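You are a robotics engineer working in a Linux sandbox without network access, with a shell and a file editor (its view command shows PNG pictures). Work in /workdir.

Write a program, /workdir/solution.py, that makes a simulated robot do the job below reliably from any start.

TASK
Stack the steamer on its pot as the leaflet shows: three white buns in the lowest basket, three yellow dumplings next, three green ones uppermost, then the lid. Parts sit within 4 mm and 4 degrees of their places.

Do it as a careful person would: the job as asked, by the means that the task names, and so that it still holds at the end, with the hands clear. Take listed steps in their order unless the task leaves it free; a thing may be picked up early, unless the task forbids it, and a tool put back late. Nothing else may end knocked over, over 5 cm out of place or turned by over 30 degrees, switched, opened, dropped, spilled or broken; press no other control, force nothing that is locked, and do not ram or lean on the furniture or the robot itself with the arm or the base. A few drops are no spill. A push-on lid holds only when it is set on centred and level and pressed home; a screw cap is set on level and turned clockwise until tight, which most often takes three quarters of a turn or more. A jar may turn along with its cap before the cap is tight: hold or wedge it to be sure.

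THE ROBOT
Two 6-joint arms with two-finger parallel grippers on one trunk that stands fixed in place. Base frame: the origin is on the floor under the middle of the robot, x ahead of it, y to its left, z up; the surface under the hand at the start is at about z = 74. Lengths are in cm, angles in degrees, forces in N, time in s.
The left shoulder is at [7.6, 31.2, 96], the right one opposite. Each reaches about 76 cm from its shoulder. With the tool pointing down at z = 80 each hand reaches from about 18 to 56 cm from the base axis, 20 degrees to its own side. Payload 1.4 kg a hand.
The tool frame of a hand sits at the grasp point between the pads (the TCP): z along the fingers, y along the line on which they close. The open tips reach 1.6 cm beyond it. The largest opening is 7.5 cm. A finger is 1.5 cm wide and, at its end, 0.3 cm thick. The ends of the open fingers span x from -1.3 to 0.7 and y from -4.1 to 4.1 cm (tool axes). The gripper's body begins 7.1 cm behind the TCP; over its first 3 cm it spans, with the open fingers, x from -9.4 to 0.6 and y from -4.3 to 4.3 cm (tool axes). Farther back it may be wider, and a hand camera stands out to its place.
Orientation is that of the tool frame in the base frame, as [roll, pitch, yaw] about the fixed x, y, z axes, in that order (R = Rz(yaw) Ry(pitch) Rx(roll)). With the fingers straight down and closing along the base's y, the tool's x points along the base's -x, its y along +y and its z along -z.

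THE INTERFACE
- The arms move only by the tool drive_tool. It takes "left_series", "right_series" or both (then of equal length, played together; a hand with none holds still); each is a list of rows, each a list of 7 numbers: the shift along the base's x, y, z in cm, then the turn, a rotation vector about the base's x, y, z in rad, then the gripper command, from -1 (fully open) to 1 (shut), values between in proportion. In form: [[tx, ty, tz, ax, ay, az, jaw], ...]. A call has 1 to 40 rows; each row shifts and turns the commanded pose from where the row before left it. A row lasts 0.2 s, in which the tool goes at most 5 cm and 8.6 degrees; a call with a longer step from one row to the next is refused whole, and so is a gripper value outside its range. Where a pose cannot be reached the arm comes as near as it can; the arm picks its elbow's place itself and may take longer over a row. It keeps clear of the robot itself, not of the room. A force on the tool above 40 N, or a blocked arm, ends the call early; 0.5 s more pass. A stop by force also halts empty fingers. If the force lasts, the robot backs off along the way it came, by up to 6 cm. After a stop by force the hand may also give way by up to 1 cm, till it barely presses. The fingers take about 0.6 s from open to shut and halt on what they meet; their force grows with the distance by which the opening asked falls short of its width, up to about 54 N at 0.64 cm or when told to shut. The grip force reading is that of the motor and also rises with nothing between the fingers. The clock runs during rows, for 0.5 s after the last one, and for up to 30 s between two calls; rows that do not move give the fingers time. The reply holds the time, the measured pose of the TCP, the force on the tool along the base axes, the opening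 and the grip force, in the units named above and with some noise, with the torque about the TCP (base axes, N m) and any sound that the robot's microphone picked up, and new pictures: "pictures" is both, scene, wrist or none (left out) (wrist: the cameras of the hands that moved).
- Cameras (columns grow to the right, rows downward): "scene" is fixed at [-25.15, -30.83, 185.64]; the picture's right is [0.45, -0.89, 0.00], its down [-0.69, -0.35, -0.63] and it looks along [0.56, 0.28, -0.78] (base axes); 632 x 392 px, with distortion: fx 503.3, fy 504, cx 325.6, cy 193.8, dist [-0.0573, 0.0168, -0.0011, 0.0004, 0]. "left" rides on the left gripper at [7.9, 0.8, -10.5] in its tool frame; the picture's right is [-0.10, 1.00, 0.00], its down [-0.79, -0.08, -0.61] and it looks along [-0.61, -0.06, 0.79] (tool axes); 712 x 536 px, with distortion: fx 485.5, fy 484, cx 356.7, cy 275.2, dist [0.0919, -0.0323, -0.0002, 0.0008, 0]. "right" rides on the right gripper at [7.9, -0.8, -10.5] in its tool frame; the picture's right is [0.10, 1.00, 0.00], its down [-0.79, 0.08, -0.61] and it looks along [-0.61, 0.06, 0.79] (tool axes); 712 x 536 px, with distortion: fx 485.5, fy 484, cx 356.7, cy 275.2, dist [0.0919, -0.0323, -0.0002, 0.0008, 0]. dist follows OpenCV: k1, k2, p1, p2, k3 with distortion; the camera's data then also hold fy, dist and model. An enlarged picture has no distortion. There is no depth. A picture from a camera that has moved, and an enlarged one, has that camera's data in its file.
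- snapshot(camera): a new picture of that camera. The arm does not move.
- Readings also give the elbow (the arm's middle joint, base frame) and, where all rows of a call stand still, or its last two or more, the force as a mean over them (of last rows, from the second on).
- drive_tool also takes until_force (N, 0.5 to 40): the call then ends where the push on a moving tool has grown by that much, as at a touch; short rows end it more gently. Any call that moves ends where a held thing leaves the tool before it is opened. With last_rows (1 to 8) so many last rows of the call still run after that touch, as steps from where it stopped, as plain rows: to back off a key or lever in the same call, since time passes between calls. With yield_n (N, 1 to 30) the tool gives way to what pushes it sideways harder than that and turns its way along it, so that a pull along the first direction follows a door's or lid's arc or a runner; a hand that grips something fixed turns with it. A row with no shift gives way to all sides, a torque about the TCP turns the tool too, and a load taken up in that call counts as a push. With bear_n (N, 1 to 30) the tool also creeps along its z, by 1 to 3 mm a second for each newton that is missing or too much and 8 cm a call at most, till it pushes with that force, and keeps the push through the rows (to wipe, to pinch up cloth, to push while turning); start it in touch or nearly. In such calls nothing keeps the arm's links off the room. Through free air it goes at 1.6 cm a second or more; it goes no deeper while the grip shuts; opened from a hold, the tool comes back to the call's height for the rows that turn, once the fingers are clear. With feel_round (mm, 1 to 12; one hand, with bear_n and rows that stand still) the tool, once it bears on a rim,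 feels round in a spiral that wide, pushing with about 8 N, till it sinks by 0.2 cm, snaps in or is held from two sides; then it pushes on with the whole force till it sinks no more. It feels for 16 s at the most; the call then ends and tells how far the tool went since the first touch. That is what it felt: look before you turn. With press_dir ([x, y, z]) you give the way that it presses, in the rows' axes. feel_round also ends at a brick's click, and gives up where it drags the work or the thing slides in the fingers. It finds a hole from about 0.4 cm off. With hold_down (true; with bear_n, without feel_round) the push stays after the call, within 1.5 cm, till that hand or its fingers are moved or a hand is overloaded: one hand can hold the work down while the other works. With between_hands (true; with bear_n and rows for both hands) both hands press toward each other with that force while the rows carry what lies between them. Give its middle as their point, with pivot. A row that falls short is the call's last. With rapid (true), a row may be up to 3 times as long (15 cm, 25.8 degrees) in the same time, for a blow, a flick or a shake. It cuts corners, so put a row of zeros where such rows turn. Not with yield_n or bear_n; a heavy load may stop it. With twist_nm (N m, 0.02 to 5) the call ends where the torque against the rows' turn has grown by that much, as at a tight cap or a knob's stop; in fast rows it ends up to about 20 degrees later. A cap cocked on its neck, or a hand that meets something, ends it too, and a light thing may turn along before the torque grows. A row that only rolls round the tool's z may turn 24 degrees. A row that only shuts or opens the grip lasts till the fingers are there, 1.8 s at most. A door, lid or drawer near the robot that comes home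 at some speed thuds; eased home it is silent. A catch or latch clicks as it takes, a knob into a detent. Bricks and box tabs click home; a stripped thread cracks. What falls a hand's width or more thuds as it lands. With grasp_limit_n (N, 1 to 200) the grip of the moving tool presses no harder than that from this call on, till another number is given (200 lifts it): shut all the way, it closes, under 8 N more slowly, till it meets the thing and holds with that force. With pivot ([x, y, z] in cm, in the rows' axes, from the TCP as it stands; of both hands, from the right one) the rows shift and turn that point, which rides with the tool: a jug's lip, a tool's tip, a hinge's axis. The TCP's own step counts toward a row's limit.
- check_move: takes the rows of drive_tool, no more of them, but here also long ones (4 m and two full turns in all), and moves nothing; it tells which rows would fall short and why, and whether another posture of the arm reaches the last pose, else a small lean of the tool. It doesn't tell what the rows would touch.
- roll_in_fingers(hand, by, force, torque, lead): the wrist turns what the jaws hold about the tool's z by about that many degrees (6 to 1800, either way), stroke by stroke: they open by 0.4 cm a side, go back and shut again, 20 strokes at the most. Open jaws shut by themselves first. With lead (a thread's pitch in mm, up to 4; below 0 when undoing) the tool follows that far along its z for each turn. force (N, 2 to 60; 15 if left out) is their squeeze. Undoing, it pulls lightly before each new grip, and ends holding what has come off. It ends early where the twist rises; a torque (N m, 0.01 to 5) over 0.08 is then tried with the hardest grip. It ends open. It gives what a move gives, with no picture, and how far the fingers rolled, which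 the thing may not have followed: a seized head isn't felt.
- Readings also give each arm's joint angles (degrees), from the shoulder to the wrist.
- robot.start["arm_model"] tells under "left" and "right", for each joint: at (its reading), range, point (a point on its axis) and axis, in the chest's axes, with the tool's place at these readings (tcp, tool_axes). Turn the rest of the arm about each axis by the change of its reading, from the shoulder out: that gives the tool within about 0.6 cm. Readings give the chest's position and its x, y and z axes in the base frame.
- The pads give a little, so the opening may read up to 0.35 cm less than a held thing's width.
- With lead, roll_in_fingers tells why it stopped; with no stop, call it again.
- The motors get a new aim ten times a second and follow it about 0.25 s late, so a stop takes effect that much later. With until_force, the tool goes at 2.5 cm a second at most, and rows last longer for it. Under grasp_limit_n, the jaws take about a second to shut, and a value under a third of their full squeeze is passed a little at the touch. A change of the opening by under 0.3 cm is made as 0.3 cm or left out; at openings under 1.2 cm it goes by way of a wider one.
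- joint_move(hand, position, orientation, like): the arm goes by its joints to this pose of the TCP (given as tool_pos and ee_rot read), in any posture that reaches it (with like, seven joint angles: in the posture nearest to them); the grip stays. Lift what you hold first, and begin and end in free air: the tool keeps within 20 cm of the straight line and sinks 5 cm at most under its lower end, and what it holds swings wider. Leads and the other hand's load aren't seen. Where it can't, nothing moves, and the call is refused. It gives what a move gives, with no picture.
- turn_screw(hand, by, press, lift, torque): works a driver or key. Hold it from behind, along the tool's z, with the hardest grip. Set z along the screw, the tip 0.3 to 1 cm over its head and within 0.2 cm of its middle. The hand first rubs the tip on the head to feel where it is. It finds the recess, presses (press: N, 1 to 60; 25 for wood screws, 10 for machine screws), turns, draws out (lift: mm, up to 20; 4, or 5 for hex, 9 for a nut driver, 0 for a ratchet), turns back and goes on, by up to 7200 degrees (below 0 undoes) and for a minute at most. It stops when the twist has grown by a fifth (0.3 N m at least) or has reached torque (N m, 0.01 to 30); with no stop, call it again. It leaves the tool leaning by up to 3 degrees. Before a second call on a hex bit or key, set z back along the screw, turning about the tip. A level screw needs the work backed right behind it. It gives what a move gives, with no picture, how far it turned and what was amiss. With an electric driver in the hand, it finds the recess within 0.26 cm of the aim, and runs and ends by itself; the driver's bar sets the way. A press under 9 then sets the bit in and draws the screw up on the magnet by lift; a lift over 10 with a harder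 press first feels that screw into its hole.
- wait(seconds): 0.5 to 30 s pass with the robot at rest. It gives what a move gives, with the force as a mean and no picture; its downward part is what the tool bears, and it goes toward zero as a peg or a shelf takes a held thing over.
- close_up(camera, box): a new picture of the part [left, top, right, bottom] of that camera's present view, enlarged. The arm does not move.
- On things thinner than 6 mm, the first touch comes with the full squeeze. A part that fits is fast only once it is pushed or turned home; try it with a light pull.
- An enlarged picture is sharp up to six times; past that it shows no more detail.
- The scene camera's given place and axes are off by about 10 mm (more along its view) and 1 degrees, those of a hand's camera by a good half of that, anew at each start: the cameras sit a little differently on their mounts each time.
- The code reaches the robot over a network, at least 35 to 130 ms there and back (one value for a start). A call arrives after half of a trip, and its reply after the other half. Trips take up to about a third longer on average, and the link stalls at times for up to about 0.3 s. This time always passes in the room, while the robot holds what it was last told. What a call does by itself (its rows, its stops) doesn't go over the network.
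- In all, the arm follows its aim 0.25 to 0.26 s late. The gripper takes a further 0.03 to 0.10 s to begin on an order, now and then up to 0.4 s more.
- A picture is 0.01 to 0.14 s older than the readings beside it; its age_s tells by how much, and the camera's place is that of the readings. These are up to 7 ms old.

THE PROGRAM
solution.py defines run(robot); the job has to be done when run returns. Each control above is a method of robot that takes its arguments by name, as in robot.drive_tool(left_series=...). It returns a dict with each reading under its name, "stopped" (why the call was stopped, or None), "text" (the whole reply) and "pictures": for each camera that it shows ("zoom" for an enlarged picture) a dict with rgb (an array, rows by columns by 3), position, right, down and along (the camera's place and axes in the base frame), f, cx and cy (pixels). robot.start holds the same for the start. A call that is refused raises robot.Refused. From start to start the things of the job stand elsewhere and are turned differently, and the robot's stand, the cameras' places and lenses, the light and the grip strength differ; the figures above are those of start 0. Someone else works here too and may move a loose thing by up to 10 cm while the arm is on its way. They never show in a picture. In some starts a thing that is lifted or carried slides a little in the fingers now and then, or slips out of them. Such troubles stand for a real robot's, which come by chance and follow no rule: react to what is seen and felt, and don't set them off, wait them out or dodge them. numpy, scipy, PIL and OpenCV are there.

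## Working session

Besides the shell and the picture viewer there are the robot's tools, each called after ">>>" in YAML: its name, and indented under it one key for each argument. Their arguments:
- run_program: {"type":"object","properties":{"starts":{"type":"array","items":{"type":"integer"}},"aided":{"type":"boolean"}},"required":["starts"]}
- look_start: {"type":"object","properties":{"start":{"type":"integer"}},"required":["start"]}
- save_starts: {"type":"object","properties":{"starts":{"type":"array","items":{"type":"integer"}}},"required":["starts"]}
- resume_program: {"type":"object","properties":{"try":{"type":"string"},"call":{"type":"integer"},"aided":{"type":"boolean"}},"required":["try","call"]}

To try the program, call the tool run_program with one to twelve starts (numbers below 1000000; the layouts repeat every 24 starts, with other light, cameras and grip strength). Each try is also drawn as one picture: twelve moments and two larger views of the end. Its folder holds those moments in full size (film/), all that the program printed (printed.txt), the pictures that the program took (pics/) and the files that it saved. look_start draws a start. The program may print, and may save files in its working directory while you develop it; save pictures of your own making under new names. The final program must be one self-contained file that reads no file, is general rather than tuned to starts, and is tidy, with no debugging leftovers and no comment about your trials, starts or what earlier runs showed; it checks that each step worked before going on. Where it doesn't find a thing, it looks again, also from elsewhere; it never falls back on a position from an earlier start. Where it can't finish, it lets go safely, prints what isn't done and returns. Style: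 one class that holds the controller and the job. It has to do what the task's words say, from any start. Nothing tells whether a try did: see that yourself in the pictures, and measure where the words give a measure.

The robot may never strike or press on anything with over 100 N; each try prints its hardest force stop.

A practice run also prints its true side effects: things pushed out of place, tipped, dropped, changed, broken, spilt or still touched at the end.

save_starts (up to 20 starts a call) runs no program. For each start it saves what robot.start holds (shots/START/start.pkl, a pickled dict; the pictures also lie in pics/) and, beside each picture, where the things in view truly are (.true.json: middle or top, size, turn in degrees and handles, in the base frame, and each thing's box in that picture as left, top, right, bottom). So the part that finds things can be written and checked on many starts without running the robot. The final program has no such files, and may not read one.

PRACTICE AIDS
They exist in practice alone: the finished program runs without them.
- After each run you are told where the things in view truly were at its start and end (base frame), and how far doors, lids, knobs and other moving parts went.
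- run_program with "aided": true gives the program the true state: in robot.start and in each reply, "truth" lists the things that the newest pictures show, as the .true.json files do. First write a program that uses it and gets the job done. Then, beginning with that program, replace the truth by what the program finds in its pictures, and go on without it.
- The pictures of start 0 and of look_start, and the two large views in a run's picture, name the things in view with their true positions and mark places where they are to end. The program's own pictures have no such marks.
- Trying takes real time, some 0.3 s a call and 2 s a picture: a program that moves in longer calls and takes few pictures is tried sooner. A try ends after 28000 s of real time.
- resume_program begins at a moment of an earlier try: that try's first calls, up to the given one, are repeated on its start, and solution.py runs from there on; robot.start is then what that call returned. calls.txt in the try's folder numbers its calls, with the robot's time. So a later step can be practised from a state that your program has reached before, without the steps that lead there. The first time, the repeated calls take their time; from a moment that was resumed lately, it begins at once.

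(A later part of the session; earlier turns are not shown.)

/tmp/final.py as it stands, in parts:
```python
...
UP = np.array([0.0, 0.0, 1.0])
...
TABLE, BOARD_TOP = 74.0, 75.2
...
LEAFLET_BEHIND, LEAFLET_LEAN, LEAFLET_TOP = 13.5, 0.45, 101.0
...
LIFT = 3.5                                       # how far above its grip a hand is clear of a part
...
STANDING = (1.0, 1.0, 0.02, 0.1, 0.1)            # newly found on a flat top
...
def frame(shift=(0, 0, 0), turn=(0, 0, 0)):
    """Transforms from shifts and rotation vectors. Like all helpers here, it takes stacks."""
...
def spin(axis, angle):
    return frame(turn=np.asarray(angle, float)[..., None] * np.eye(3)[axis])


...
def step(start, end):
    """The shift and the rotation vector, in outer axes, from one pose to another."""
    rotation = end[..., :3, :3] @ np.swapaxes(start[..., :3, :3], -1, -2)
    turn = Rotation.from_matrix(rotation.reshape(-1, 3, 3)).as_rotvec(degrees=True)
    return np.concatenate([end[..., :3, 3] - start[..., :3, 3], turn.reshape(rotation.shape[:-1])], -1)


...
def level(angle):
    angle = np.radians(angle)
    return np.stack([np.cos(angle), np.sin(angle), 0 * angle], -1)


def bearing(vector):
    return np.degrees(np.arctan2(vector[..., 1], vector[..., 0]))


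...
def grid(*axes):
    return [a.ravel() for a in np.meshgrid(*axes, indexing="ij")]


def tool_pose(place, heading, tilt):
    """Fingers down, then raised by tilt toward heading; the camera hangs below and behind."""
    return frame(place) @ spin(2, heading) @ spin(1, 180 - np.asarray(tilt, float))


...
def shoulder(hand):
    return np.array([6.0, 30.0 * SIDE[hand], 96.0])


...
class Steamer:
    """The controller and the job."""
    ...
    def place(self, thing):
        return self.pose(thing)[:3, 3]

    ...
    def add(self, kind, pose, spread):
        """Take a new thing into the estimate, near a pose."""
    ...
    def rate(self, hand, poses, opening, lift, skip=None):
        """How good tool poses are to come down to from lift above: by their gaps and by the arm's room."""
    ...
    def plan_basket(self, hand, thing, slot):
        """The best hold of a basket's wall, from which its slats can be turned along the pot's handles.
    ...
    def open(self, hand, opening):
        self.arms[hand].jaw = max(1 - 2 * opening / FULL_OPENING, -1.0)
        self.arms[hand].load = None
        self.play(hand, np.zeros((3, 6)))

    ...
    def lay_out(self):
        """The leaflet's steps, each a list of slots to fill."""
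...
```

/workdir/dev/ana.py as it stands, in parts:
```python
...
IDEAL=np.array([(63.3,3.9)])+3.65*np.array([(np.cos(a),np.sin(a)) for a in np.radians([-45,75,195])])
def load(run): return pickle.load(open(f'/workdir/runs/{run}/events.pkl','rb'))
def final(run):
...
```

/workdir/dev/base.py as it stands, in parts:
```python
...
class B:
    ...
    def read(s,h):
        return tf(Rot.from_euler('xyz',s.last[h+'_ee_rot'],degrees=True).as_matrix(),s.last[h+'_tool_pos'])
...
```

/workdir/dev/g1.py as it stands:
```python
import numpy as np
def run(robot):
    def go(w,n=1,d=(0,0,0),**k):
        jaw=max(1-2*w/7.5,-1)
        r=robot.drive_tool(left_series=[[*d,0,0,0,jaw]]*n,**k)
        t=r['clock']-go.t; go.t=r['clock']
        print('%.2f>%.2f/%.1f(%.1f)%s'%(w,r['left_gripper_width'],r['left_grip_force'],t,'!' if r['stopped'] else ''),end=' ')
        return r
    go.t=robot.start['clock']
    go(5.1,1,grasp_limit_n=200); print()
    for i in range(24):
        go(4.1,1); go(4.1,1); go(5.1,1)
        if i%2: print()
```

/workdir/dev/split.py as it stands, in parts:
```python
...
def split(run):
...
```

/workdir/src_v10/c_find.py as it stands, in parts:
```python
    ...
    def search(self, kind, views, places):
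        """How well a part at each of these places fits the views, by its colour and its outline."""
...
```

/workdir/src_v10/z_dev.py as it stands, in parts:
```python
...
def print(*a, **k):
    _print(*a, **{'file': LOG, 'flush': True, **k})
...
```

```bash
cd /workdir; cat src/c_find.py | head -150; sed -n 1,6p runs/041_start81/printed.txt
```

```text
    # ------------------------------------------------------------ finding things
    def find_board(self):
        """The dumplings stand in two rows along the middle of their board."""
        places = np.array([self.place(thing)[:2] for thing in self.things if thing.kind in LAYERS], np.float32)
        centre, (first, second), angle = cv2.minAreaRect(places)
        self.board = frame((*centre, BOARD_TOP), (angle + 90 * (first < second)) * UP)

    def beyond_board(self, points):
        return (abs(apply(inv(self.board), points)[..., :2]) - BOARD_SIZE / 2).max(-1)

    def free_places(self, kind, centre=None, reach=np.inf):
        """Places where a part could stand: on the table, on the board, in a basket or on top of the stack."""
        x, y = grid(*(np.arange(*span, 0.35) for span in WORK_AREA))
        places = np.c_[x, y, np.full(len(x), TABLE)]
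        if centre is not None:
            places = places[norm(places[:, :2] - centre[:2], axis=1) < reach]
        if kind in LAYERS:
            on_board = self.board is None or self.beyond_board(places) < 0
            places[:, 2] = np.where(on_board, BOARD_TOP, TABLE)
        radius = SHAPES[kind].radius
        free = np.ones(len(places), bool)
        for thing in sorted(self.things, key=lambda t: self.place(t)[2]):
            apart = norm(places[:, :2] - self.place(thing)[:2], axis=1)
            free &= apart > 0.85 * (radius + SHAPES[thing.kind].radius)
            stacked = thing is self.base.thing or self.is_placed(thing)
            if thing.kind in ("pot", "basket") and (stacked or kind in LAYERS):
                within = apart < WALL - 0.85 * radius
                places[within, 2] = self.place(thing)[2] + seat_height(kind, thing.kind)
                free |= within
        return places[free]

    def search(self, kind, views, places):
        """How well a part at each of these places fits the views, by its colour and its outline."""
        shape = SHAPES[kind]
        spots = np.vstack([radius * level(np.arange(0, 360, 60.0)) + height * UP for radius, height in shape.spots])
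        tinted, tint_count, edges, edge_count = np.zeros((4, len(places)))
        in_range = []
        for view in views:
            points = apply(inv(view.pose), places[:, None] + spots)
            pixels = project(view, points)
            clear = (lookup(view.clear, pixels) > 0) & (points[..., 2] > 8) & (points[..., 2] < 55)
            tinted += (clear & lookup(view.tints[shape.tint], pixels)).sum(1)
            tint_count += clear.sum(1)
            in_range.append(clear.sum(1) >= 3)
        colour = tinted / np.maximum(tint_count, 6)
        cells = np.round(places / (6, 6, 0.5)) @ (1e6, 1e3, 1)
        for cell in np.unique(cells[colour > 0.4]):
            members = np.flatnonzero((cells == cell) & (colour > 0.4))
            for view, near in zip(views, in_range):
                some = members[near[members]]
                if len(some):
                    poses = inv(view.pose) @ frame(places[some])
                    points, tangents = self.visible(view, kind, inv(view.pose) @ frame(places[some].mean(0)))
                    every = 1 if kind in LAYERS else 3
                    total, shown = edge_score(view, view.coarse, poses, points[::every], tangents[::every])
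                    edges[some] += total
                    edge_count[some] += shown
        return edges / (edge_count + 8) * np.minimum(0.4 + 0.8 * colour, 1)

    def suppose(self, kind, views, pose, spread):
        """Try out a part near a pose: how well the views bear it out, and what the estimate would then be."""
        before = self.state, self.covariance, self.posture
        thing, supports, doubt = self.add(kind, pose, spread), [], 0
        for view in sorted(views, key=lambda view: norm(view.pose[:3, 3] - pose[:3, 3])):
            self.enter(view)
            support = self.match(view, thing)
            if support is not None:
                supports.append(support)
            if support and kind == "shumai":
                doubt += 0.5 * self.wrong_end(view, thing)
        new = all(norm(self.centre(other) - self.centre(thing)) > 2.5 for other in self.things if other is not thing)
        guess = Record(thing=thing, pose=self.pose(thing), estimate=(self.state, self.covariance, self.posture),
                       likely=new and np.count_nonzero(supports) > len(supports) / 2,
                       merit=new * (sum(supports) - doubt) / (len(supports) + 0.5))
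        guess.supports = np.array(supports)  # DEV
        self.things.remove(thing)
        self.state, self.covariance, self.posture = before
        return guess

    def wrong_end(self, view, shumai):
        """How plainly a view shows a shumai's pink top where its bottom should be, or the other way round."""
        pose = inv(self.camera(view.hand)) @ self.pose(shumai)
        facing = -unit(pose[:3, 3]) @ pose[:3, 2]
        end = 0.7 * level(np.arange(0, 360, 45.0)) + (facing > 0) * SHAPES["shumai"].height * UP
        return abs(facing) * np.mean(lookup(view.tints["pink"], project(view, apply(pose, end))) != (facing > 0))

    def discover(self, kind, views, count, centre=None, reach=np.inf, rests=()):
        """Add up to count parts of a kind that the views show, upright or resting at these tilts, and return them."""
        places = self.free_places(kind, centre, reach)
        scores = self.search(kind, views, places)
        lies = [tilt * level(angle) for tilt in rests for angle in range(0, 360, 40 if tilt % 180 else 360)]
        found = []
        for _ in range(count + 3):
            if len(found) == count or scores.max(initial=0) < 0.45:
                break
            place = places[scores.argmax()]
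            guesses = [self.suppose(kind, views, frame(place), STANDING)]
            for lie in lies:
                pose = frame(middle(kind), lie) @ frame(-middle(kind))
                guess = self.suppose(kind, views, frame(place - lowest(kind, pose) * UP) @ pose, TUMBLED)
                guess.gap = (lowest(kind, guess.pose) - places[:, 2])[abs(lowest(kind, guess.pose) - places[:, 2]).argmin()]  # DEV
                guess.merit -= np.interp(abs(lowest(kind, guess.pose) - places[:, 2]).min(), (0.2, 0.6), (0.06, 0.2))
                guesses.append(guess)
            best = max(guesses, key=lambda guess: guess.merit)
            self.guesses = guesses  # DEV
            print("discover", kind, place, round(scores.max(), 2), *["| %.2f %.0f/%.0f g%.1f" % (g.merit, np.degrees(np.arccos(min(g.pose[2, 2], 1))), bearing(g.pose[:3, 2]), getattr(g, "gap", 0)) for g in guesses[:1] + sorted(guesses[1:], key=lambda g: -g.merit)[:4]], best.supports)  # DEV
            if best.likely:
                self.state, self.covariance, self.posture = best.estimate
                self.things.append(best.thing)
                found.append(best.thing)
            scores[norm(places - place, axis=1) < (1.7 * SHAPES[kind].radius if best.likely else 1.2)] = 0
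        return found

    def read_slats(self, view, basket):
        """Learn the way in which a basket's slats run: along it, the shade of its floor changes least."""
        x, y = np.meshgrid(*[np.arange(-6.2, 6.21, 0.1)] * 2)
        pose = inv(self.camera(view.hand)) @ self.pose(basket)
        points = np.c_[x.ravel(), y.ravel(), np.full(x.size, FLOOR)]
        pixels = project(view, apply(pose, points))
        shown = self.unhidden(view, apply(self.pose(basket), points)) & (lookup(view.clear, pixels) > 0)
        shown = cv2.erode((shown.reshape(x.shape) & (np.hypot(x, y) < 6.2)).astype(np.float32), np.ones((7, 7)))
        if shown.sum() < 1200:
            return
        floor = cv2.remap(view.soft.mean(2), pixels.reshape(*x.shape, 2).astype(np.float32), None, cv2.INTER_LINEAR)
        usual = cv2.GaussianBlur(floor * shown, (0, 0), 5) / (cv2.GaussianBlur(shown, (0, 0), 5) + 1e-6)
        shade, points = (floor - usual)[shown > 0], points[shown.ravel() > 0]

        def explained(angle):
            strips = (points @ level(angle + 90) * 10 + 70).astype(int)
            return (np.bincount(strips, shade) ** 2 / (np.bincount(strips) + 3)).sum() / (shade @ shade + 1e-9)

        angles = max(np.arange(0, 180, 2.0), key=explained) + np.arange(-3, 3.1, 0.5)
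        shares = np.array([explained(angle) for angle in angles])
        weights = np.maximum(shares - 0.9 * shares.max(), 0) + 1e-9
        doubt = 0.5 + 1000 / shown.sum()
        view.slats = getattr(view, "slats", []) + [(basket, weights @ angles / weights.sum(), shares.max(), shown.sum())]  # DEV
        if shares.max() > 0.45:
            surprise = wrap(weights @ angles / weights.sum() - basket.slats, 180)
            gain = 1 / (1 + doubt / max(basket.slats_doubt, (surprise / 3) ** 2))
            basket.slats, basket.slats_doubt = basket.slats + gain * surprise, gain * doubt

    def turn(self, thing):
        """How far a basket's slats are turned from the line of the pot's handles. Other parts are round."""
        slats = bearing(self.pose(thing)[:3, :3] @ level(thing.slats))
        return wrap(slats - self.handles, 180) if thing.kind == "basket" else 0

    def read_handles(self, views, pot):
        """The bearing of the pot's handles, taken so that the pot's back is away from the robot."""
        shares = np.linspace(0.1, 0.9, 4)[:, None, None]
        wire = (HANDLE[:-1] + shares * np.diff(HANDLE, axis=0)).reshape(-1, 2)
The basket is 1.6 mm and 0.2 degrees off its place.
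Setback: a bun is no longer where it was.
The bun is 1.2 mm and 0.1 degrees off its place.
The bun is 1.8 mm and 0.1 degrees off its place.
The bun is 1.0 mm and 0.0 degrees off its place.
The basket is 1.2 mm and 0.2 degrees off its place.
```

View /workdir/runs/041_start81/film.png

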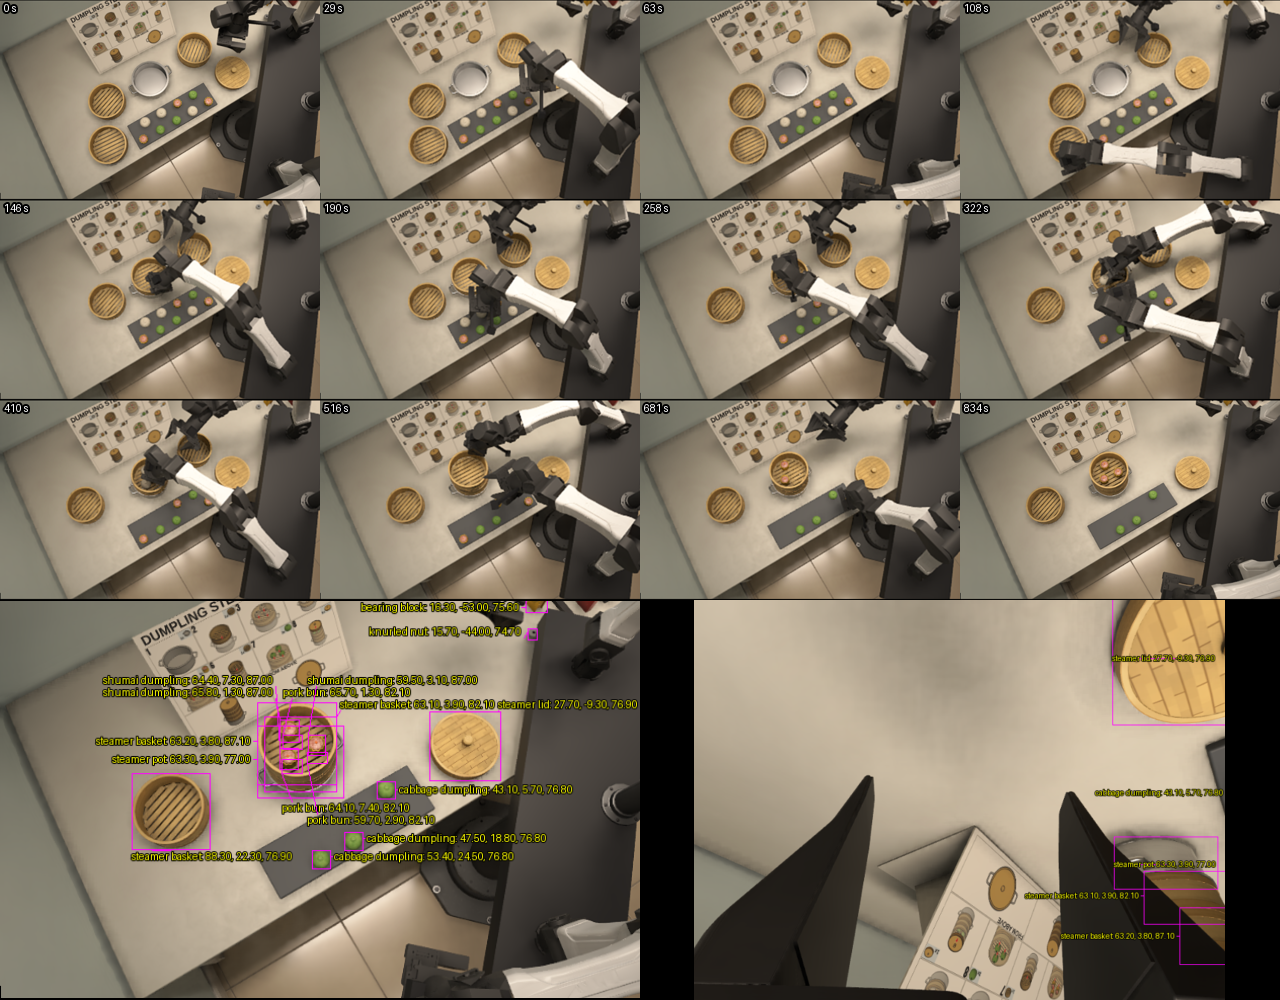

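```bash
cd /workdir/dev; for f in g4.py g5.py g6.py g7.py g8.py; do echo "## $f"; cat $f; done | cut -c1-200 | head -170
```

```text
## g4.py

def EXPERIMENT(S):
    R = S.robot; out = []
    group = int(R.start['left_tool_pos'][0] * 100 + R.start['right_tool_pos'][1] * 100) % 6
    S.lay_out(); S.survey()
    for i, thing in enumerate(sorted(S.of_kind('green'), key=lambda t: -S.place(t)[1])):
        best = None
        for hand in HANDS:
            grips = body_grip('green', np.arange(0, 360, 6.0), 45, 0)
            m = S.rate(hand, S.pose(thing) @ grips, 6.3, LIFT, thing)
            if best is None or m.max() > best[0]: best = m.max(), hand, grips[m.argmax()]
        _, hand, grip = best
        goal = lambda h: S.over(hand, S.pose(thing) @ grip, h)
        S.open(hand, 6.3); S.travel(hand, S.reach(hand, goal(LIFT))); S.look(hand); S.settle(hand, goal(LIFT), ROUGH, tries=3)
        S.slide(hand, goal(0.9)); S.look(hand); S.settle(hand, goal(0), GRASPING, hovering=True); S.settle(hand, goal(0), GRASPING)
        def go(w, n=1, **k):
            r = R.drive_tool(**{hand + '_series': [[0, 0, 0, 0, 0, 0, max(1 - 2 * w / 7.5, -1)]] * n}, **k)
            go.r = r
            return (r[hand + '_gripper_width'], r[hand + '_grip_force'], bool(r['stopped']), r['clock'])
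        for k in range(36):
            strategy = 'ABCD'[(k + i) % 4]
            start, limit, rows = dict(A=(4.5, 2, 14), B=(6.2, 2, 18), C=(6.2, 3, 18), D=(5.3, 1, 18))[strategy]
            c = [go(start + S.random.uniform(-.2, .2), 3)]
            c += [go(0, rows, grasp_limit_n=limit), go(0, 1)]
            out.append((strategy, c, i))
            if min(x[0] for x in c) < 2.7: break
        go(6.3, 3); S.take_in(go.r); S.realign(hand, go.r)
        S.arms[hand].jaw = 1 - 2 * 6.3 / 7.5
        S.arms[hand].retreat = LIFT; S.withdraw(hand)
        pickle.dump(out, open('grips.pkl', 'wb'))
## g5.py

def EXPERIMENT(S):
    R = S.robot; out = []
    group = int(R.start['left_tool_pos'][0] * 100 + R.start['right_tool_pos'][1] * 100) % 4
    S.lay_out(); S.survey()
    S.has_lost_load = lambda hand: False
    for i, thing in enumerate(sorted(S.of_kind('shumai'), key=lambda t: -S.place(t)[1])):
        strategy = 'abcd'[(group + i) % 4]
        limit, roll = dict(a=(5, -10), b=(4, -10), c=(4, 0), d=(4, -10))[strategy]
        best = None
        for hand in HANDS:
            grips = body_grip('shumai', np.arange(0, 360, 6.0), 36, roll)
            m = S.rate(hand, S.pose(thing) @ grips, 6, LIFT, thing)
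            if best is None or m.max() > best[0]: best = m.max(), hand, grips[m.argmax()]
        _, hand, grip = best
        def true():
            c = [t for t in R.last['truth'] if 'shumai' in t['name']]
            return min(c, key=lambda t: norm(np.array(t['centre'][:2]) - S.place(thing)[:2]))
        shift = np.zeros(3)
        goal = lambda h: S.over(hand, frame(shift) @ S.pose(thing) @ grip, h)
        def note(tag):
            t = true(); r = R.last
            c.append((tag, r[hand + '_gripper_width'], r[hand + '_grip_force'], S.tool(hand)[2, 3] - t['centre'][2], t['tilt'], r['clock'], R.n))
        S.open(hand, 6); S.travel(hand, S.reach(hand, goal(LIFT))); S.look(hand); S.settle(hand, goal(LIFT), ROUGH, tries=3)
        S.slide(hand, goal(0.9)); S.look(hand); first = np.array(true()['centre'])
        print('strategy', strategy, first)
        for k in range(14):
            c = []; out.append((strategy, i, c))
            try:
                shift = (np.array(true()['centre']) - first) * (1, 1, 0)
                if norm(shift) > 1.5 or true()['tilt'] > 20: break
                S.settle(hand, goal(0), (0.25, 0.25, 0.25, 4, 4, 4), tries=3)
                S.arms[hand].jaw = 1.0
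                S.play(hand, np.zeros((18, 6)), grasp_limit_n=limit); note('close')
                if strategy == 'b':
                    S.play(hand, np.zeros((3, 6)), grasp_limit_n=2); note('then')
                if strategy == 'd':
                    S.arms[hand].jaw = 1 - 2 * (S.posture[hand].opening - 0.1) / 7.5
                    S.play(hand, np.zeros((3, 6))); note('then')
                down = S.posture[hand].joints
                S.slide(hand, S.over(hand, S.tool(hand), LIFT)); note('up')
                S.drive(hand, [down], 0.8); note('down')
                S.open(hand, 6)
            except Setback as s:
                note('setback'); S.open(hand, 6)
            if min(x[1] for x in c) < 2.75 and min(x[1] for x in c) > 1: break
        S.open(hand, 6); S.arms[hand].retreat = LIFT; S.withdraw(hand)
        pickle.dump(out, open('grips.pkl', 'wb'))
## g6.py

def EXPERIMENT(S):
    R = S.robot
    seed = int(abs(R.start['left_tool_pos'][0] * 100 + R.start['right_tool_pos'][1] * 100)); rng = np.random.default_rng(seed)
    steps = S.lay_out(); S.survey(); S.complete(steps[0])
    def true(kind, place):
        c = [t for t in R.last['truth'] if KIND.get(t['name']) == kind]
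        t = min(c, key=lambda t: norm(np.array(t['centre'][:2]) - place[:2] - S.gauge[:2]))
        return np.r_[np.array(t['centre']) - S.gauge, t['tilt']].round(1)
    for trial in range(5):
        kind = LAYERS[(seed + trial) % 3]
        thing = min(S.of_kind(kind), key=lambda t: norm(S.place(t) - (40, 10, 75)))
        print('=== TRIAL', trial, kind, R.n)
        try:
            grips = body_grip(kind, np.arange(0, 360, 6.0), np.array([54, 48, 42])[:, None], 0).reshape(-1, 4, 4)
            ms = [S.rate(h, S.pose(thing) @ grips, 6, LIFT, thing) for h in HANDS]
            k = int(ms[1].max() > ms[0].max() + .3); hand = HANDS[k]
            S.pick(thing, Record(hand=hand, opening=6, grip=grips[np.argmax(np.minimum(ms[k], .7) - .001 * np.arange(len(grips)))], tipping=np.eye(4), end=None))
            for _ in range(200):
                place = S.place(S.base.thing) + (rng.uniform(-22, -4), rng.uniform(-12, 16), 0); place[2] = 76
                if apply(inv(S.board), [place])[0, 1] * np.sign(apply(inv(S.board), [S.place(S.base.thing)])[0, 1]) < 0: continue
                if any(norm((S.place(t) - place)[:2]) < SHAPES[t.kind].radius + 2.8 for t in S.things if t is not thing): continue
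                poses = tool_pose(place + 5 * UP, rng.uniform(0, 360, 40), rng.uniform(-62, -50 if kind != 'shumai' else -20, 40))
                m = S.rate(hand, poses, 6, LIFT, thing)
                if m.max() > .7: break
            pose = poses[m.argmax()]
            S.travel(hand, S.reach(hand, S.over(hand, pose, LIFT))); S.slide(hand, pose); S.arms[hand].retreat = LIFT
            S.open(hand, 6); S.lose(thing); S.withdraw(hand)
            print('dropped at', place.round(1), true(kind, place))
            for cycle in range(5):
                known = list(S.things); S.recover()
                new = [t for t in S.things if t not in known and t.kind == kind]
                thing = new[-1] if new else thing
                print('FOUND', cycle, kind, R.n, S.centre(thing).round(1), 'tilt %.0f' % np.degrees(np.arccos(min(1, S.pose(thing)[2, 2]))), 'true', true(kind, S.centre(thing)))
                if S.pose(thing)[2, 2] > .98 and S.beyond_board(S.place(thing)[None])[0] < -1: break
                plan = max([S.plan_stray(h, thing) for h in HANDS], key=lambda p: p.merit)
                print('plan', plan.hand, round(plan.merit + 3, 2), plan.opening, {k: float(v) for k, v in plan.note.items()})
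                if not np.isfinite(plan.merit): break
                try:
                    S.pick(thing, plan); S.put_aside(plan.hand)
                except Setback as s: print('SETBACK', s)
        except (Setback, Impasse) as s:
            print('FAILED', s)
            if isinstance(s, Impasse): break
            S.recover()
## g7.py

def EXPERIMENT(S):
    R = S.robot; out = []
    S.lay_out(); S.survey()
    C = dict(green=3.85, bun=4.45)
    things = [t for kind in C for t in sorted(S.of_kind(kind), key=lambda t: -S.place(t)[1])]
    for i, thing in enumerate(things):
        best = None; c0 = C[thing.kind]
        for hand in HANDS:
            grips = body_grip(thing.kind, np.arange(0, 360, 6.0), 45, 0)
            m = S.rate(hand, S.pose(thing) @ grips, 6.3, LIFT, thing)
            if best is None or m.max() > best[0]: best = m.max(), hand, grips[m.argmax()]
        _, hand, grip = best
        goal = lambda h: S.over(hand, S.pose(thing) @ grip, h)
        S.open(hand, 6.3); S.travel(hand, S.reach(hand, goal(LIFT))); S.look(hand); S.settle(hand, goal(LIFT), ROUGH, tries=3)
        S.slide(hand, goal(0.9)); S.look(hand); S.settle(hand, goal(0), GRASPING, hovering=True); S.settle(hand, goal(0), GRASPING)
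        def go(ws, move=0, **k):
            r = R.drive_tool(**{hand + '_series': [[0, 0, move * (-1) ** j, 0, 0, 0, max(1 - 2 * w / 7.5, -1)] for j, w in enumerate(ws)]}, **k)
            go.r = r
            return (r[hand + '_gripper_width'], r[hand + '_grip_force'], bool(r['stopped']), r['clock'])
        strategy = 'XYZUVW'[i]
        for k in range(40):
            c = [go([c0 + 0.6 + S.random.uniform(0, .3)])]
            if strategy == 'X': c += [go([c0 - .65] * 2, grasp_limit_n=2), go([c0 - .65] * 4, .01)]
            if strategy == 'Y': c += [go([c0 - .65, 0, 0], grasp_limit_n=2), go([0] * 4, .01)]
            if strategy == 'Z': c += [go([c0 - .4], grasp_limit_n=2), go([0] * 4, .01)]
            if strategy == 'U': c += [go([c0 - .6] * 2, grasp_limit_n=1), go([c0 - .6] * 4, .01)]
            if strategy == 'V': c += [go([c0 - .45, 0, 0], grasp_limit_n=1), go([0] * 4, .01)]
            if strategy == 'W': c += [go([0], grasp_limit_n=2), go([0] * 4, .01)]
            out.append((strategy, c, i, thing.kind))
            if min(x[0] for x in c) < c0 - 1.1: break
        go([6.3] * 3); S.take_in(go.r); S.realign(hand, go.r)
        S.arms[hand].jaw = 1 - 2 * 6.3 / 7.5
        S.arms[hand].retreat = LIFT; S.withdraw(hand)
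        pickle.dump(out, open('grips.pkl', 'wb'))
## g8.py

def EXPERIMENT(S):
    R = S.robot; out = []
    S.lay_out(); S.survey()
    C = dict(green=3.85, bun=4.45); BACK = dict(green=.62, bun=.7)
    for kind in C:
        order = sorted(S.of_kind(kind), key=lambda t: -S.place(t)[1]); c0 = C[kind]; hands = []
```

```bash
cd /workdir/dev; cat p6.py | head -40; cat ana.py | head -30; ls ../shots | head -30 | tr '\n' ' '
```

```text
from ed import ed
ed('d_plan.py','''        """Free places for a thing: along the middle of the board, or where a basket or the lid has stood."""
        along = np.outer(np.arange(5, BOARD_SIZE[0] - 4, 2.5) - BOARD_SIZE[0] / 2, (1, 0, 0))
        homes = apply(self.board, along) if thing.kind in LAYERS else np.array(self.homes)
''','''        """Free places for a thing: on the board, or where a basket or the lid has stood."""
        on_board = np.transpose(grid(np.linspace(-0.41, 0.41, 15), (-0.22, 0, 0.22), [0])) * (*BOARD_SIZE, 0)
        homes = apply(self.board, on_board) if thing.kind in LAYERS else np.array(self.homes)
''',
'''        centre is the dumpling's middle in the tool's frame. Near homes leave the next hold more freedom.
        """
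        homes = self.free_homes(thing) + (SHAPES[thing.kind].radius + 0.3) * UP
        if not len(homes):
            raise Setback(f"there is no place to set the {thing.kind} down")
        index, heading = grid(np.arange(len(homes)), np.arange(0, 360, 12.0))
''','''        centre is its middle in the tool's frame. Homes near the arm and far from the board's edge are best.
        """
        homes = self.free_homes(thing) + (SHAPES[thing.kind].radius + 0.3) * UP
        if not len(homes):
            raise Setback(f"there is no place to set the {thing.kind} down")
        costs = 0.03 * norm(homes - shoulder(hand), axis=1) + 0.2 * (self.beyond_board(homes) + BOARD_SIZE[1] / 2)
        index, heading = grid(np.argsort(costs)[:8], np.arange(0, 360, 12.0))
''',
'''        merits = np.minimum(merits.reshape(poses.shape[:2]), 1) - 0.03 * norm(homes[index] - shoulder(hand), axis=1)
''','''        merits = np.minimum(merits.reshape(poses.shape[:2]), 1) - costs[index]
''')
import sys,pickle,glob,numpy as np
from numpy.linalg import norm
np.set_printoptions(precision=2,suppress=True,linewidth=200)
IDEAL=np.array([(63.3,3.9)])+3.65*np.array([(np.cos(a),np.sin(a)) for a in np.radians([-45,75,195])])
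def load(run): return pickle.load(open(f'/workdir/runs/{run}/events.pkl','rb'))
def final(run):
    start,EV=load(run); out=[]
    last={}
    for e in EV:
        if e[0]=='truth':
            for k in ('bun','shumai','green','basket','lid'):
                ts=[t for t in e[3] if t[0]==k and norm(np.array(t[1:3])-(63.3,3.9))<7]
                for t in ts:
                    if k in('basket','lid'): last[k,round((t[3]-82.1)/5)]=t
                    elif abs(t[3]-{'bun':82.1,'shumai':87,'green':92}[k])<.6: last[k,norm(IDEAL-t[1:3],axis=1).argmin()]=t
    s=''
    for L,k in enumerate(('bun','shumai','green')):
        b=last.get(('basket',L))
        if not b: continue
        o=np.array(b[1:3])-(63.3,3.9); s+=' B%.2f'%norm(o)
        for i in range(3):
            t=last.get((k,i))
            if t:
                d=np.array(t[1:3])-IDEAL[i]; s+=' %s(%+.2f,%+.2f)%s%s'%(k[0],*d,'!' if max(norm(d),norm(d-o))>.35 else ' ','T%d'%t[5] if t[5]>3 else '')
            else: s+=' -'
    print(run[9:].ljust(3),s)
if __name__=='__main__':
    for d in sorted(glob.glob(f'/workdir/runs/{sys.argv[1]}_*')): final(d.split('/')[-1])
0 1 10 11 12 13 14 15 16 17 18 19 2 20 21 22 23 3 4 5 6 7 8 9 
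```

```bash
cd /workdir/dev; cat > hk.py <<'EOF'
import pickle, sys, numpy as np
exec(open('/tmp/final.py').read())
np.set_printoptions(precision=2,suppress=True,linewidth=200)
class R:
    start=pickle.load(open('../shots/9/start.pkl','rb'))
def world(bx,by):
    S=Steamer(R); steps=S.lay_out()
    pot=S.add('pot',frame((63.3,3.9,74)),STANDING); S.base.thing=pot; S.handles=45.
    S.leaflet=frame((63.3,3.9,74),45*UP)@frame((0,-LEAFLET_BEHIND,0))
    S.board=frame((49.7,16.5,BOARD_TOP),44*UP)
    for k,z in ((0,79.2),(2,84.2)): steps[k][0].thing=S.add('basket',frame((63.3,3.9,z)),STANDING)
    for p in ((53.4,24.5),(43.1,5.7),(47.5,18.8)): S.add('green',frame((*p,BOARD_TOP)),STANDING)
    b=S.add('basket',frame((bx,by,74),20*UP),STANDING)
    return S,b,steps[4][0]
if __name__=='__main__':
  for span in (72,74,76,77,78,79,80,81,82,83,84,85):
    c=shoulder('left')+span*level(np.array(-5.4))
    S,b,slot=world(*c[:2]); p=S.plan_basket('left',b,slot)
    s='%d merit %.2f lean %.0f'%(span,p.merit,norm(step(np.eye(4),p.tipping)[3:]))
    hd=bearing(c-shoulder('left'))
    for opening in (0,4,5,6,7.5):
        off,tilt,roll,bite=grid((-10,0,10),np.arange(40,76,2.0),np.r_[-np.arange(40,113,8.),np.arange(40,113,8.)],(.5,.7,.9,1.2))
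        tips=S.place(b)+np.outer(5.8-bite,UP)-(6.8-(bite+(.5 if opening==0 else 0))*np.tan(np.radians(tilt)))[:,None]*level(hd+off)
        poses=tool_pose(tips,hd+0*off,tilt)@spin(2,roll)@frame(-np.c_[0*roll,np.sign(roll)*opening/2,1.6+0*roll])
        m=S.rate('left',poses,opening,LIFT)
        ok=m>.1
        if ok.any():
            k=np.where(ok,bite-.02*tilt+.3*m,-9).argmax(); s+=' | o%.1f b%.1f t%.0f r%.0f f%d m%.2f'%(opening,bite[k],tilt[k],roll[k],off[k],m[k])
    print(s,flush=True)
EOF
python hk.py
```

```text
72 merit 1.29 lean 8 | o0.0 b1.2 t40 r88 f-10 m0.16 | o4.0 b1.2 t40 r80 f10 m0.49 | o5.0 b1.2 t40 r80 f10 m0.49 | o6.0 b1.2 t40 r80 f10 m0.49 | o7.5 b1.2 t40 r-56 f-10 m0.12
74 merit 0.71 lean 16 | o0.0 b1.2 t44 r-80 f-10 m0.27 | o4.0 b1.2 t40 r-80 f-10 m0.49 | o5.0 b1.2 t40 r80 f10 m0.49 | o6.0 b1.2 t40 r80 f10 m0.49 | o7.5 b1.2 t40 r-56 f-10 m0.12
76 merit 0.33 lean 24 | o0.0 b1.2 t52 r-88 f10 m0.21 | o4.0 b1.2 t40 r-96 f10 m0.22 | o5.0 b1.2 t40 r96 f-10 m0.29 | o6.0 b1.2 t40 r-88 f10 m0.35 | o7.5 b0.7 t40 r72 f-10 m0.23
77 merit -0.01 lean 32 | o0.0 b0.9 t54 r88 f-10 m0.30 | o4.0 b1.2 t44 r-88 f10 m0.28 | o5.0 b1.2 t46 r-88 f10 m0.52 | o6.0 b1.2 t40 r96 f-10 m0.17 | o7.5 b0.5 t40 r96 f-10 m0.49
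78 merit -0.70 lean 40 | o0.0 b0.7 t58 r88 f-10 m0.22 | o4.0 b1.2 t46 r-88 f0 m0.14 | o5.0 b1.2 t46 r88 f-10 m0.32 | o6.0 b1.2 t44 r88 f-10 m0.14 | o7.5 b0.5 t40 r96 f-10 m0.41
79 merit -inf lean 0 | o0.0 b0.5 t58 r-88 f10 m0.15 | o4.0 b0.7 t48 r96 f-10 m0.20 | o5.0 b1.2 t52 r-80 f-10 m0.17 | o6.0 b0.9 t46 r-88 f10 m0.22
80 merit -inf lean 0 | o4.0 b0.5 t52 r-88 f0 m0.28 | o5.0 b0.9 t56 r80 f0 m0.14 | o6.0 b0.7 t48 r-96 f10 m0.11
81 merit -inf lean 0 | o5.0 b0.5 t56 r88 f0 m0.12
82 merit -inf lean 0
83 merit -inf lean 0
84 merit -inf lean 0
85 merit -inf lean 0
```

```bash
cd /workdir/dev; ls g*.py air*.py | tr '\n' ' '; for f in g1.py g2.py g3.py g8.py; do echo "## $f"; grep -n "strategy\|go(\|grasp_limit" $f; done | cut -c1-230 | head -90; ls ../runs/*/grips.pkl | awk -F/ '{print $3}' | tr '\n' ' '
```

```text
air.py air2.py g0.py g1.py g2.py g3.py g4.py g5.py g6.py g7.py g8.py gauge.py gr.py gr10.py gr11.py gr12.py gr13.py gr2.py gr3.py gr4.py gr5.py gr6.py gr7.py gr8.py gr9.py grip.py ## g1.py
3:    def go(w,n=1,d=(0,0,0),**k):
10:    go(5.1,1,grasp_limit_n=200); print()
12:        go(4.1,1); go(4.1,1); go(5.1,1)
## g2.py
13:    for strategy, thing in zip(('DEF', 'GHI')[group], sorted(S.of_kind('shumai'), key=lambda t: -S.place(t)[1])):
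23:        def go(w, rows=((0, 0, 0),), **k):
29:            c = [go(4.15, grasp_limit_n=200)]
30:            if strategy == 'D': c += [go(3.4, up), go(3.4, down)]
31:            if strategy == 'E': c += [go(0, grasp_limit_n=1), go(0, up + down)]
32:            if strategy == 'F': c += [go(3.75), go(0, grasp_limit_n=1), go(0, up + down)]
33:            if strategy == 'G': c += [go(3.7, up), go(3.35, down), go(3.35, up + down)]
34:            if strategy == 'H': c += [go(3.4, grasp_limit_n=1), go(3.4, up + down)]
35:            if strategy == 'I': c += [go(0, up + down, grasp_limit_n=1), go(0, up + down)]
36:            out.append((strategy, c))
38:        go(5.5, grasp_limit_n=200); S.take_in(go.r); S.realign(hand, go.r)
## g3.py
8:        strategy = 'abcd'[(group + i) % 4]
9:        limit, opening = dict(a=(4, 6.0), b=(1, 4.15), c=(3, 6.0), d=(2, 4.15))[strategy]
27:            c = []; out.append((strategy, i, c))
34:                S.play(hand, np.zeros((1, 6)), grasp_limit_n=limit); note('close')
## g8.py
19:        def go(ws, n, move=0, **k):
26:            c = [go({h: c0 + S.random.uniform(.55, .9) for h in live}, 1, grasp_limit_n=200)]
27:            c += [go({h: c0 - BACK[kind] for h in live}, 6, grasp_limit_n=1)]
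28:            if k % 2: c += [go({h: 0 if c[1][h][0] > c0 - BACK[kind] + .15 else c[1][h][0] - .04 for h in live}, 6, .005)]
31:                if min(x[h][0] for x in c) < c0 - 1.0: live.remove(h); go({h: 6.3}, 1)
32:        go({h: 6.3 for h in hands}, 3, grasp_limit_n=200); S.take_in(go.r)
024_start0 024_start11 024_start17 024_start8 025_start0 025_start1 025_start10 025_start12 025_start2 025_start3 025_start4 025_start5 025_start6 025_start7 025_start8 025_start9 028_start0 028_start1 028_start10 028_start15 028_start16 028_start19 028_start2 028_start3 028_start5 028_start6 028_start7 028_start8 030_start0 030_start14 030_start2 030_start22 032_start10 032_start15 032_start19 032_start2 032_start6 032_start8 038_start0 039_start1 039_start2 039_start4 039_start7 
```

```bash
cd /workdir/dev; cat g0.py | cut -c1-200; cat g1.py | cut -c1-200; cat gr11.py; python gr11.py 2>&1 | cut -c1-220 | head -50
```

```text
import numpy as np
def mk(robot):
    out=[]
    def go(w,n=1,**k):
        jaw=max(1-2*w/7.5,-1)
        r=robot.drive_tool(left_series=[[0,0,0,0,0,0,jaw]]*n,**k)
        print('%.2f'%w,n,list(k.values()),'t%.1f'%r['clock'],r['left_gripper_width'],r['left_grip_force'],r['stopped'] or '',end=' | ')
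        return r
    return go
import numpy as np
def run(robot):
    def go(w,n=1,d=(0,0,0),**k):
        jaw=max(1-2*w/7.5,-1)
        r=robot.drive_tool(left_series=[[*d,0,0,0,jaw]]*n,**k)
        t=r['clock']-go.t; go.t=r['clock']
        print('%.2f>%.2f/%.1f(%.1f)%s'%(w,r['left_gripper_width'],r['left_grip_force'],t,'!' if r['stopped'] else ''),end=' ')
        return r
    go.t=robot.start['clock']
    go(5.1,1,grasp_limit_n=200); print()
    for i in range(24):
        go(4.1,1); go(4.1,1); go(5.1,1)
        if i%2: print()
import pickle,sys,glob,numpy as np
for d in sorted(glob.glob(f'/workdir/runs/{sys.argv[1]}_*')):
    out=pickle.load(open(d+'/grips.pkl','rb'))
    for key in sorted({o[:2] for o in out}):
        O=[o[2] for o in out if o[:2]==key]
        print(d[-2:],*key,len(O),' '.join('%d%s%s'%(round(c[1][0]*100)%100+100*(c[1][0]>4),'!'*c[1][2],'>%d%s'%(c[2][0]*100,'!'*c[2][2]) if len(c)>2 and(abs(c[2][0]-c[1][0])>.04 or c[2][2]) else '') for c in O))
Traceback (most recent call last):
  File "/workdir/dev/gr11.py", line 2, in <module>
    for d in sorted(glob.glob(f'/workdir/runs/{sys.argv[1]}_*')):
                                               ~~~~~~~~^^^
IndexError: list index out of range
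```

```bash
cd /workdir/dev; python gr11.py 039 2>&1 | cut -c1-260 | head -20; cat gr10.py; python gr10.py 038 | cut -c1-330 | head -20; cat air.py | head -30; ls ../runs/02[1-3]* ../runs/037* -d
```

```text
t1 bun left 85 107 129 129 131 107 109 105 129 89 111 133 136 129 111 107 81 131 107 138 96 129 129 114 136 129 111 133 107 140 111 107 96 98 94 125 109 98 92 116 116 118 92 83 133>383 87 120 98 120 120 105 118 87 140 83 116 94 92 116 76! 92 81 98 96 83 96 76 
t1 bun right 85 136 127 98 127 129 129 105 98 129 131 116 109 0 133 116 96 98 140 92 96 96 129 94 118 138 98 131 116 109 103 96 118 140 140 138 129 105 136 138 96 138 129 114 136 0 114 118 129 131 133 118 129 131 133 133 136 96 138 140! 114 94 136 136 96 98 12
t1 green left 85 72 74 65 76 41 4! 56 41 63 56 67 70 43 56 59 48 61 72 37 67 41 45 41 63 63 43 45 37 41 54 59 41 39 70 61 63 56 67 59 61 56 59 61 45 76 67 41 63 76 34! 56 78 41 56 37 34! 67 37 41 41 63 65 59 70 32 56 34 39 26 26 67 61 61 45 59 41 41 63 56 30 4
t1 green right 85 72 37 78 52 56 70! 54 74 50 81 56 39 41 54 39 70 54 59 72 54 76 41 74 56 78 78 72 34 76 76 78 72 74 74 59 78 81 72 56 78 72 72 39 78 72 56 76 78 41 83! 74 74 37 78 81 72! 74 74 50 72 74 59 41 74 74 76 76 70 81 74 56 78 81 72 74 37 78 72 54 41
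t2 bun left 85 131 114 99 131 114 135 121 124 0 133 133 126 110 114 135 96 128 130 113 99 131 133 134 126 128 112 133 126 0 93 135 0 124 126 92 133 123 98 130 123 95 109 131 133 134 135 92 93 91 93 126 102 124 135 0 133 133 135 109 95 92 124 99 113 126 91 133 
t2 bun right 85 133 134 135 98 130 114 0 133 133 135 98 128 113 117 0 133 134 135 135 98 0 133 134 135 99 113 135 128 130 133 95 0 133 134 99 105 135 98 112 134 99 131 98 102 116 137 102 133 98 131 96 130 131 106 0 98 99 131 98 130 133 133 96 138 140 131 98 13
t2 green left 85 35 50 36 68 70 72 56! 77 51 37 71! 21! 23! 25! 28 9 21! 21 14 14 16 16 9 21 21 14 5 16 18! 2! 23! 15 16 8 21 21 22 23! 14 16 8 9 12 7 9 4! 7 16 28 19 11 22! 7 9 21 22! 14 23!>291! 23! 14 16 16 28 9 7 16 9 21 12! 7 9 11 14 23!>318! 9 30 30 30 1
t2 green right 83 35 49 61 46 60 71 28! 70 70 43 23! 58! 70! 42! 64 65 35! 42 28 26 68 40 44 58 60 42 72 64 22! 56! 68! 60 71 72 74 57 70 70! 63 25 77 70 61 42 64 51!>337 68 60 63 56 39 53!>295 37 40 42 42!>318 49 51!>351! 42! 44 36 37 40 42 35 37 49 40 2! 44 
t4 bun right 61 114 137 138 138 130 132 116 137 111 114 135 98 94 135 135 110 114 118 130 130 92 134 118 138 130 114 108 130 132 114 62! 126 127 111 132 126 135 129 129 130 132 114 110 94 95 94 135 137 129 113 134 126 97 129 111 114 127 129 130 132 2!
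t4 green left 85 81 33 34 76 78 70 71 33 38 79 70 33 34 74 78 68 70 54 66 50 73 66 68 70 71 65 46 50 63 65 50 63 65 66 50 63 65 66 68 30 70 44 57 23! 55 58! 70 62 63 65 57 42 55 34 57 68 60 38 70 39 62 55 39 38 70 70 36 58 60 39 33 55 58 70 62 54 58 34 36 66 3
t4 green right 85 54 49 71 54 66 50 65 74 50 46 76 68 70 71 33 65 66 70 71 65 36 33 38 70 46 49 31 46 68 70 31 71 73 47 50 73 47 42 31 71 65 39 62 46! 60 33! 63 47 60 44 66 58 62 62 46 68 30 46 28 42 46 58 62 46 41 62 38 60 44 66 36 41 63 28 70 44 65 66 42 65 
t7 bun left 85 119 132 132 109 112! 136! 109 132 106 103!>403! 136 109 122 136 129 112 109 112 116 99>403 132 116 99 106 129 132 132 109 129 132 136 116 112 106 103 116 112 106 109 132 106 96 112 132 109 132 132 136 99 132 106 129 132 116 103 106 129 132 109 9
t7 bun right 10 132 136 106 89 76! 76! 80 80 80 70!>300!
t7 green left 74 56 70 53! 73! 76! 76 70 73 17! 20>287! 10 14 14 23 14 14 27 7 27 10 33 17 27 10 30 30 10 14 37 14 14 14 17 7 20 30 20 20>320! 10 33>337 17 27 10 30 20 14 14 23!>356! 20 30 10 14 23 14 23 17 27 20 10 37 27 20 10 37 10 30 30 10 4 7 20 20 30 20>2
t7 green right 5 73 37 17! 20! 54!
import pickle,sys,glob,numpy as np
for d in sorted(glob.glob(f'/workdir/runs/{sys.argv[1]}_*')):
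    out=pickle.load(open(d+'/grips.pkl','rb'))
    for i in sorted({o[2] for o in out}):
        O=[o for o in out if o[2]==i]
        print(O[0][0],O[0][3],' '.join('%d>%d:%.0f%s%s(%.1f)'%(c[0][0]*100,c[1][0]*100,c[1][1],'!'*c[1][2],'>%d:%.0f%s'%(c[2][0]*100,c[2][1],'!'*c[2][2]) if abs(c[2][0]-c[1][0])>.04 or c[2][2] else '',c[1][3]-c[0][3]) for _,c,_,_ in O))
X green 471>319:0(1.7) 459>299:0>330:0(1.7) 471>310:0(1.8) 451>319:0(1.6) 451>319:0(1.6) 451>319:0(1.7) 471>310:0(1.8) 451>319:0(1.7) 459>299:0>330:0(1.6) 451>319:0(1.6) 459>299:0(1.6) 459>299:0>330:0(1.7) 471>319:0(1.9) 471>310:0(1.8) 451>301:0(2.4) 462>301:0(2.5) 451>301:1>332:0(1.6) 462>312:0(1.7) 473>312:0(1.9) 451>321:0(1.7
Y green 442>312:9>284:6(2.2) 444>310:2(2.0) 459>293:5(2.4) 462>286:2>273:6(2.6)
Z green 473>361:1>354:2(2.0) 463>345:10!>332:4(2.0) 462>374:1>282:17(1.3) 475>345:1>299:4(1.4) 459>341:0>262:5(1.9)
U bun 505>436:1(1.5) 517>411:2(1.4) 530>430:0(1.6) 513>407:2(1.4) 517>411:2(1.4) 521>416:2(1.4) 526>436:1(1.6) 526>429:1(1.6) 508>392:4(1.9) 530>430:1(1.6) 532>433:1(1.6) 524>426:2(1.6) 517>411:2(1.4) 521>416:2(1.5) 515>411:3(1.4) 519>413:2(1.4) 524>426:1(1.5) 505>389:3(2.0) 509>389:3(2.0) 521>413:1(1.4) 515>409:2(1.5) 519>413:2
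V bun 499>429:0(1.6) 519>422:1(1.8) 532>409:1>381:4(2.4) 521>425:2(1.8) 524>426:2(1.8) 537>438:0>413:2(1.9) 532>436:1(1.9) 515>429:0(2.2) 519>430:1(1.8) 521>425:1(1.7) 524>426:1(1.8) 517>429:1(1.8) 517>429:1(1.8) 530>430:1(1.8) 513>407:2(2.1) 526>429:2(1.9) 528>403:2(2.3) 524>425:1(1.9) 515>426:1(1.6) 528>429:1(1.8) 519>411:2(1.
W bun 528>403:6>394:2(1.4) 504>413:10>400:2(1.3) 530>409:9>396:2(1.5) 526>372:12>299:13(2.1)
import pickle,glob,numpy as np
E={}
for d in sorted(glob.glob('/workdir/runs/025_*')):
    air=pickle.load(open(d+'/air.pkl','rb'))
    for k,(w,t,r) in enumerate(air):
        if k>3: E.setdefault((w,k%2),[]).extend([x[0]-w for x in r])
for k in E: print(k,len(E[k]),np.percentile(E[k],[0,0.5,1,2,5,25,50,75,95,99,100]).round(2))
for d in sorted(glob.glob('/workdir/runs/025_*')):
    out=pickle.load(open(d+'/grips.pkl','rb'))
    for i,(s,c) in enumerate(out):
        if min(x[0] for x in c)<2.9 and s in 'DGH': print(d[-8:],s,i,c)
air=pickle.load(open('/workdir/runs/025_start0/air.pkl','rb'))
for a in air[:24]: print(a)
../runs/021_start0
../runs/022_start0
../runs/023_start0
../runs/037_start0
```

```bash
cd /workdir/dev; cat > mv.py <<'EOF'
from ana import *
import os
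n=0
for d in sorted(glob.glob('/workdir/runs/0[1-4]*')):
    if not os.path.exists(d+'/events.pkl') or os.path.exists(d+'/grips.pkl'): continue
    try: start,EV=load(d.split('/')[-1])
    except Exception as e: continue
    T=[e for e in EV if e[0]=='truth']
    if not T or T[-1][1]<300: continue
    n+=1
    for kind in ('basket','lid','pot'):
        P=[]
        for e in T:
            for t in e[3]:
                if t[0]==kind and abs(t[3]-76.9)<.15 and t[5]<2:
                    p=np.array(t[1:3])
                    if all(norm(p-q[0])>2 for q in P): P.append((p,e[1]))
        k=3 if kind=='basket' else 1
        if len(P)>k:
            for p,c in P[k:]:
                q=min(P[:k],key=lambda q:norm(q[0]-p))[0]
                print(d.split('/')[-1],kind,c,q,'->',p,'d %.1f span %.1f'%(norm(p-q),norm(p-(6,30))))
print(n)
EOF
python mv.py
```

```text
029_start4 lid 361 [30.2 -7.6] -> [21.3 -9.6] d 9.1 span 42.5
034_start3 lid 347 [26.2 -9.6] -> [ 21.8 -18.3] d 9.7 span 50.8
035_start48 basket 45 [71.9 37.6] -> [81.8 36.7] d 9.9 span 76.1
035_start48 basket 81 [71.9 37.6] -> [79.3 42.6] d 8.9 span 74.4
035_start49 basket 407 [80.6 16.4] -> [87.9 15.2] d 7.4 span 83.2
87
```

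```bash
cd /workdir/dev; cat > acc.py <<'EOF'
from ana import *
import re
rows=[]
for d in sorted(sum([glob.glob(f'/workdir/runs/{b}_*') for b in ('033','035','036','040')],[])):
    start,EV=load(d.split('/')[-1]); last={}
    for e in EV:
        if e[0]=='truth':
            for t in e[3]:
                k=t[0]
                if k in('basket','bun','shumai','green') and norm(np.array(t[1:3])-(63.3,3.9))<7:
                    if k=='basket': last[k,round((t[3]-82.1)/5)]=t
                    elif abs(t[3]-{'bun':82.1,'shumai':87,'green':92}[k])<.6: last[k,norm(IDEAL-t[1:3],axis=1).argmin()]=t
    est={}
    L=[l for l in open(d+'/dev.log') if l.startswith('reviewed')]
    for k in ('bun','shumai','green'):
        l=[x for x in L if x.split()[1]==k][-3:]
        for i,x in enumerate(l): est[k,i]=[float(v) for v in re.search(r'\[(.*?)\]',x).group(1).split()]
    for Lv,k in enumerate(('bun','shumai','green')):
        b=last.get(('basket',Lv))
        for i in range(3):
            t=last.get((k,i))
            if t and b and (k,i) in est:
                o=np.array(b[1:3])-(63.3,3.9); dd=np.array(t[1:3])-IDEAL[i]
                a=np.radians((b[4]+135+90)%180-90); r=IDEAL[i]-(63.3,3.9); rot=np.array([-r[1],r[0]])*a
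                rows.append((norm(dd),norm(dd-o-rot),est[k,i][0],est[k,i][2],*dd,i))
R=np.array(rows); print(len(R))
for j,n in enumerate(('pot','basket','est','tilt')): print(n,np.percentile(R[:,j],[50,75,90,95,98,99,100]).round(2))
tm=R[:,:2].max(1)
for lo,hi in((0,.1),(.1,.15),(.15,.2),(.2,.25),(.25,.28),(.28,.4)):
    m=(R[:,2]>=lo)&(R[:,2]<hi); print(lo,hi,m.sum(),'true mean %.2f sd %.2f'%(tm[m].mean(),tm[m].std()),np.sort(tm[m])[-5:].round(2))
for i in range(3): print(i,R[R[:,6]==i,4:6].mean(0).round(3),R[R[:,6]==i,4:6].std(0).round(3))
EOF
python acc.py
```

```text
402
pot [0.14 0.18 0.25 0.3  0.63 1.16 2.63]
basket [0.13 0.18 0.25 0.28 0.32 0.36 3.25]
est [0.16 0.21 0.26 0.29 0.3  0.31 3.22]
tilt [0.1  0.17 0.23 0.27 0.34 0.39 2.39]
0 0.1 73 true mean 0.14 sd 0.15 [0.23 0.23 0.28 0.62 1.27]
0.1 0.15 100 true mean 0.16 sd 0.14 [0.28 0.33 0.35 0.63 1.27]
0.15 0.2 89 true mean 0.17 sd 0.06 [0.28 0.28 0.29 0.3  0.34]
0.2 0.25 83 true mean 0.22 sd 0.16 [0.32 0.32 0.83 0.9  1.11]
0.25 0.28 29 true mean 0.24 sd 0.09 [0.29 0.3  0.3  0.33 0.55]
0.28 0.4 25 true mean 0.30 sd 0.19 [0.35 0.36 0.37 0.37 1.16]
0 [0.04 0.02] [0.15 0.15]
1 [0.02 0.04] [0.22 0.11]
2 [-0.02  0.07] [0.15 0.25]
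```

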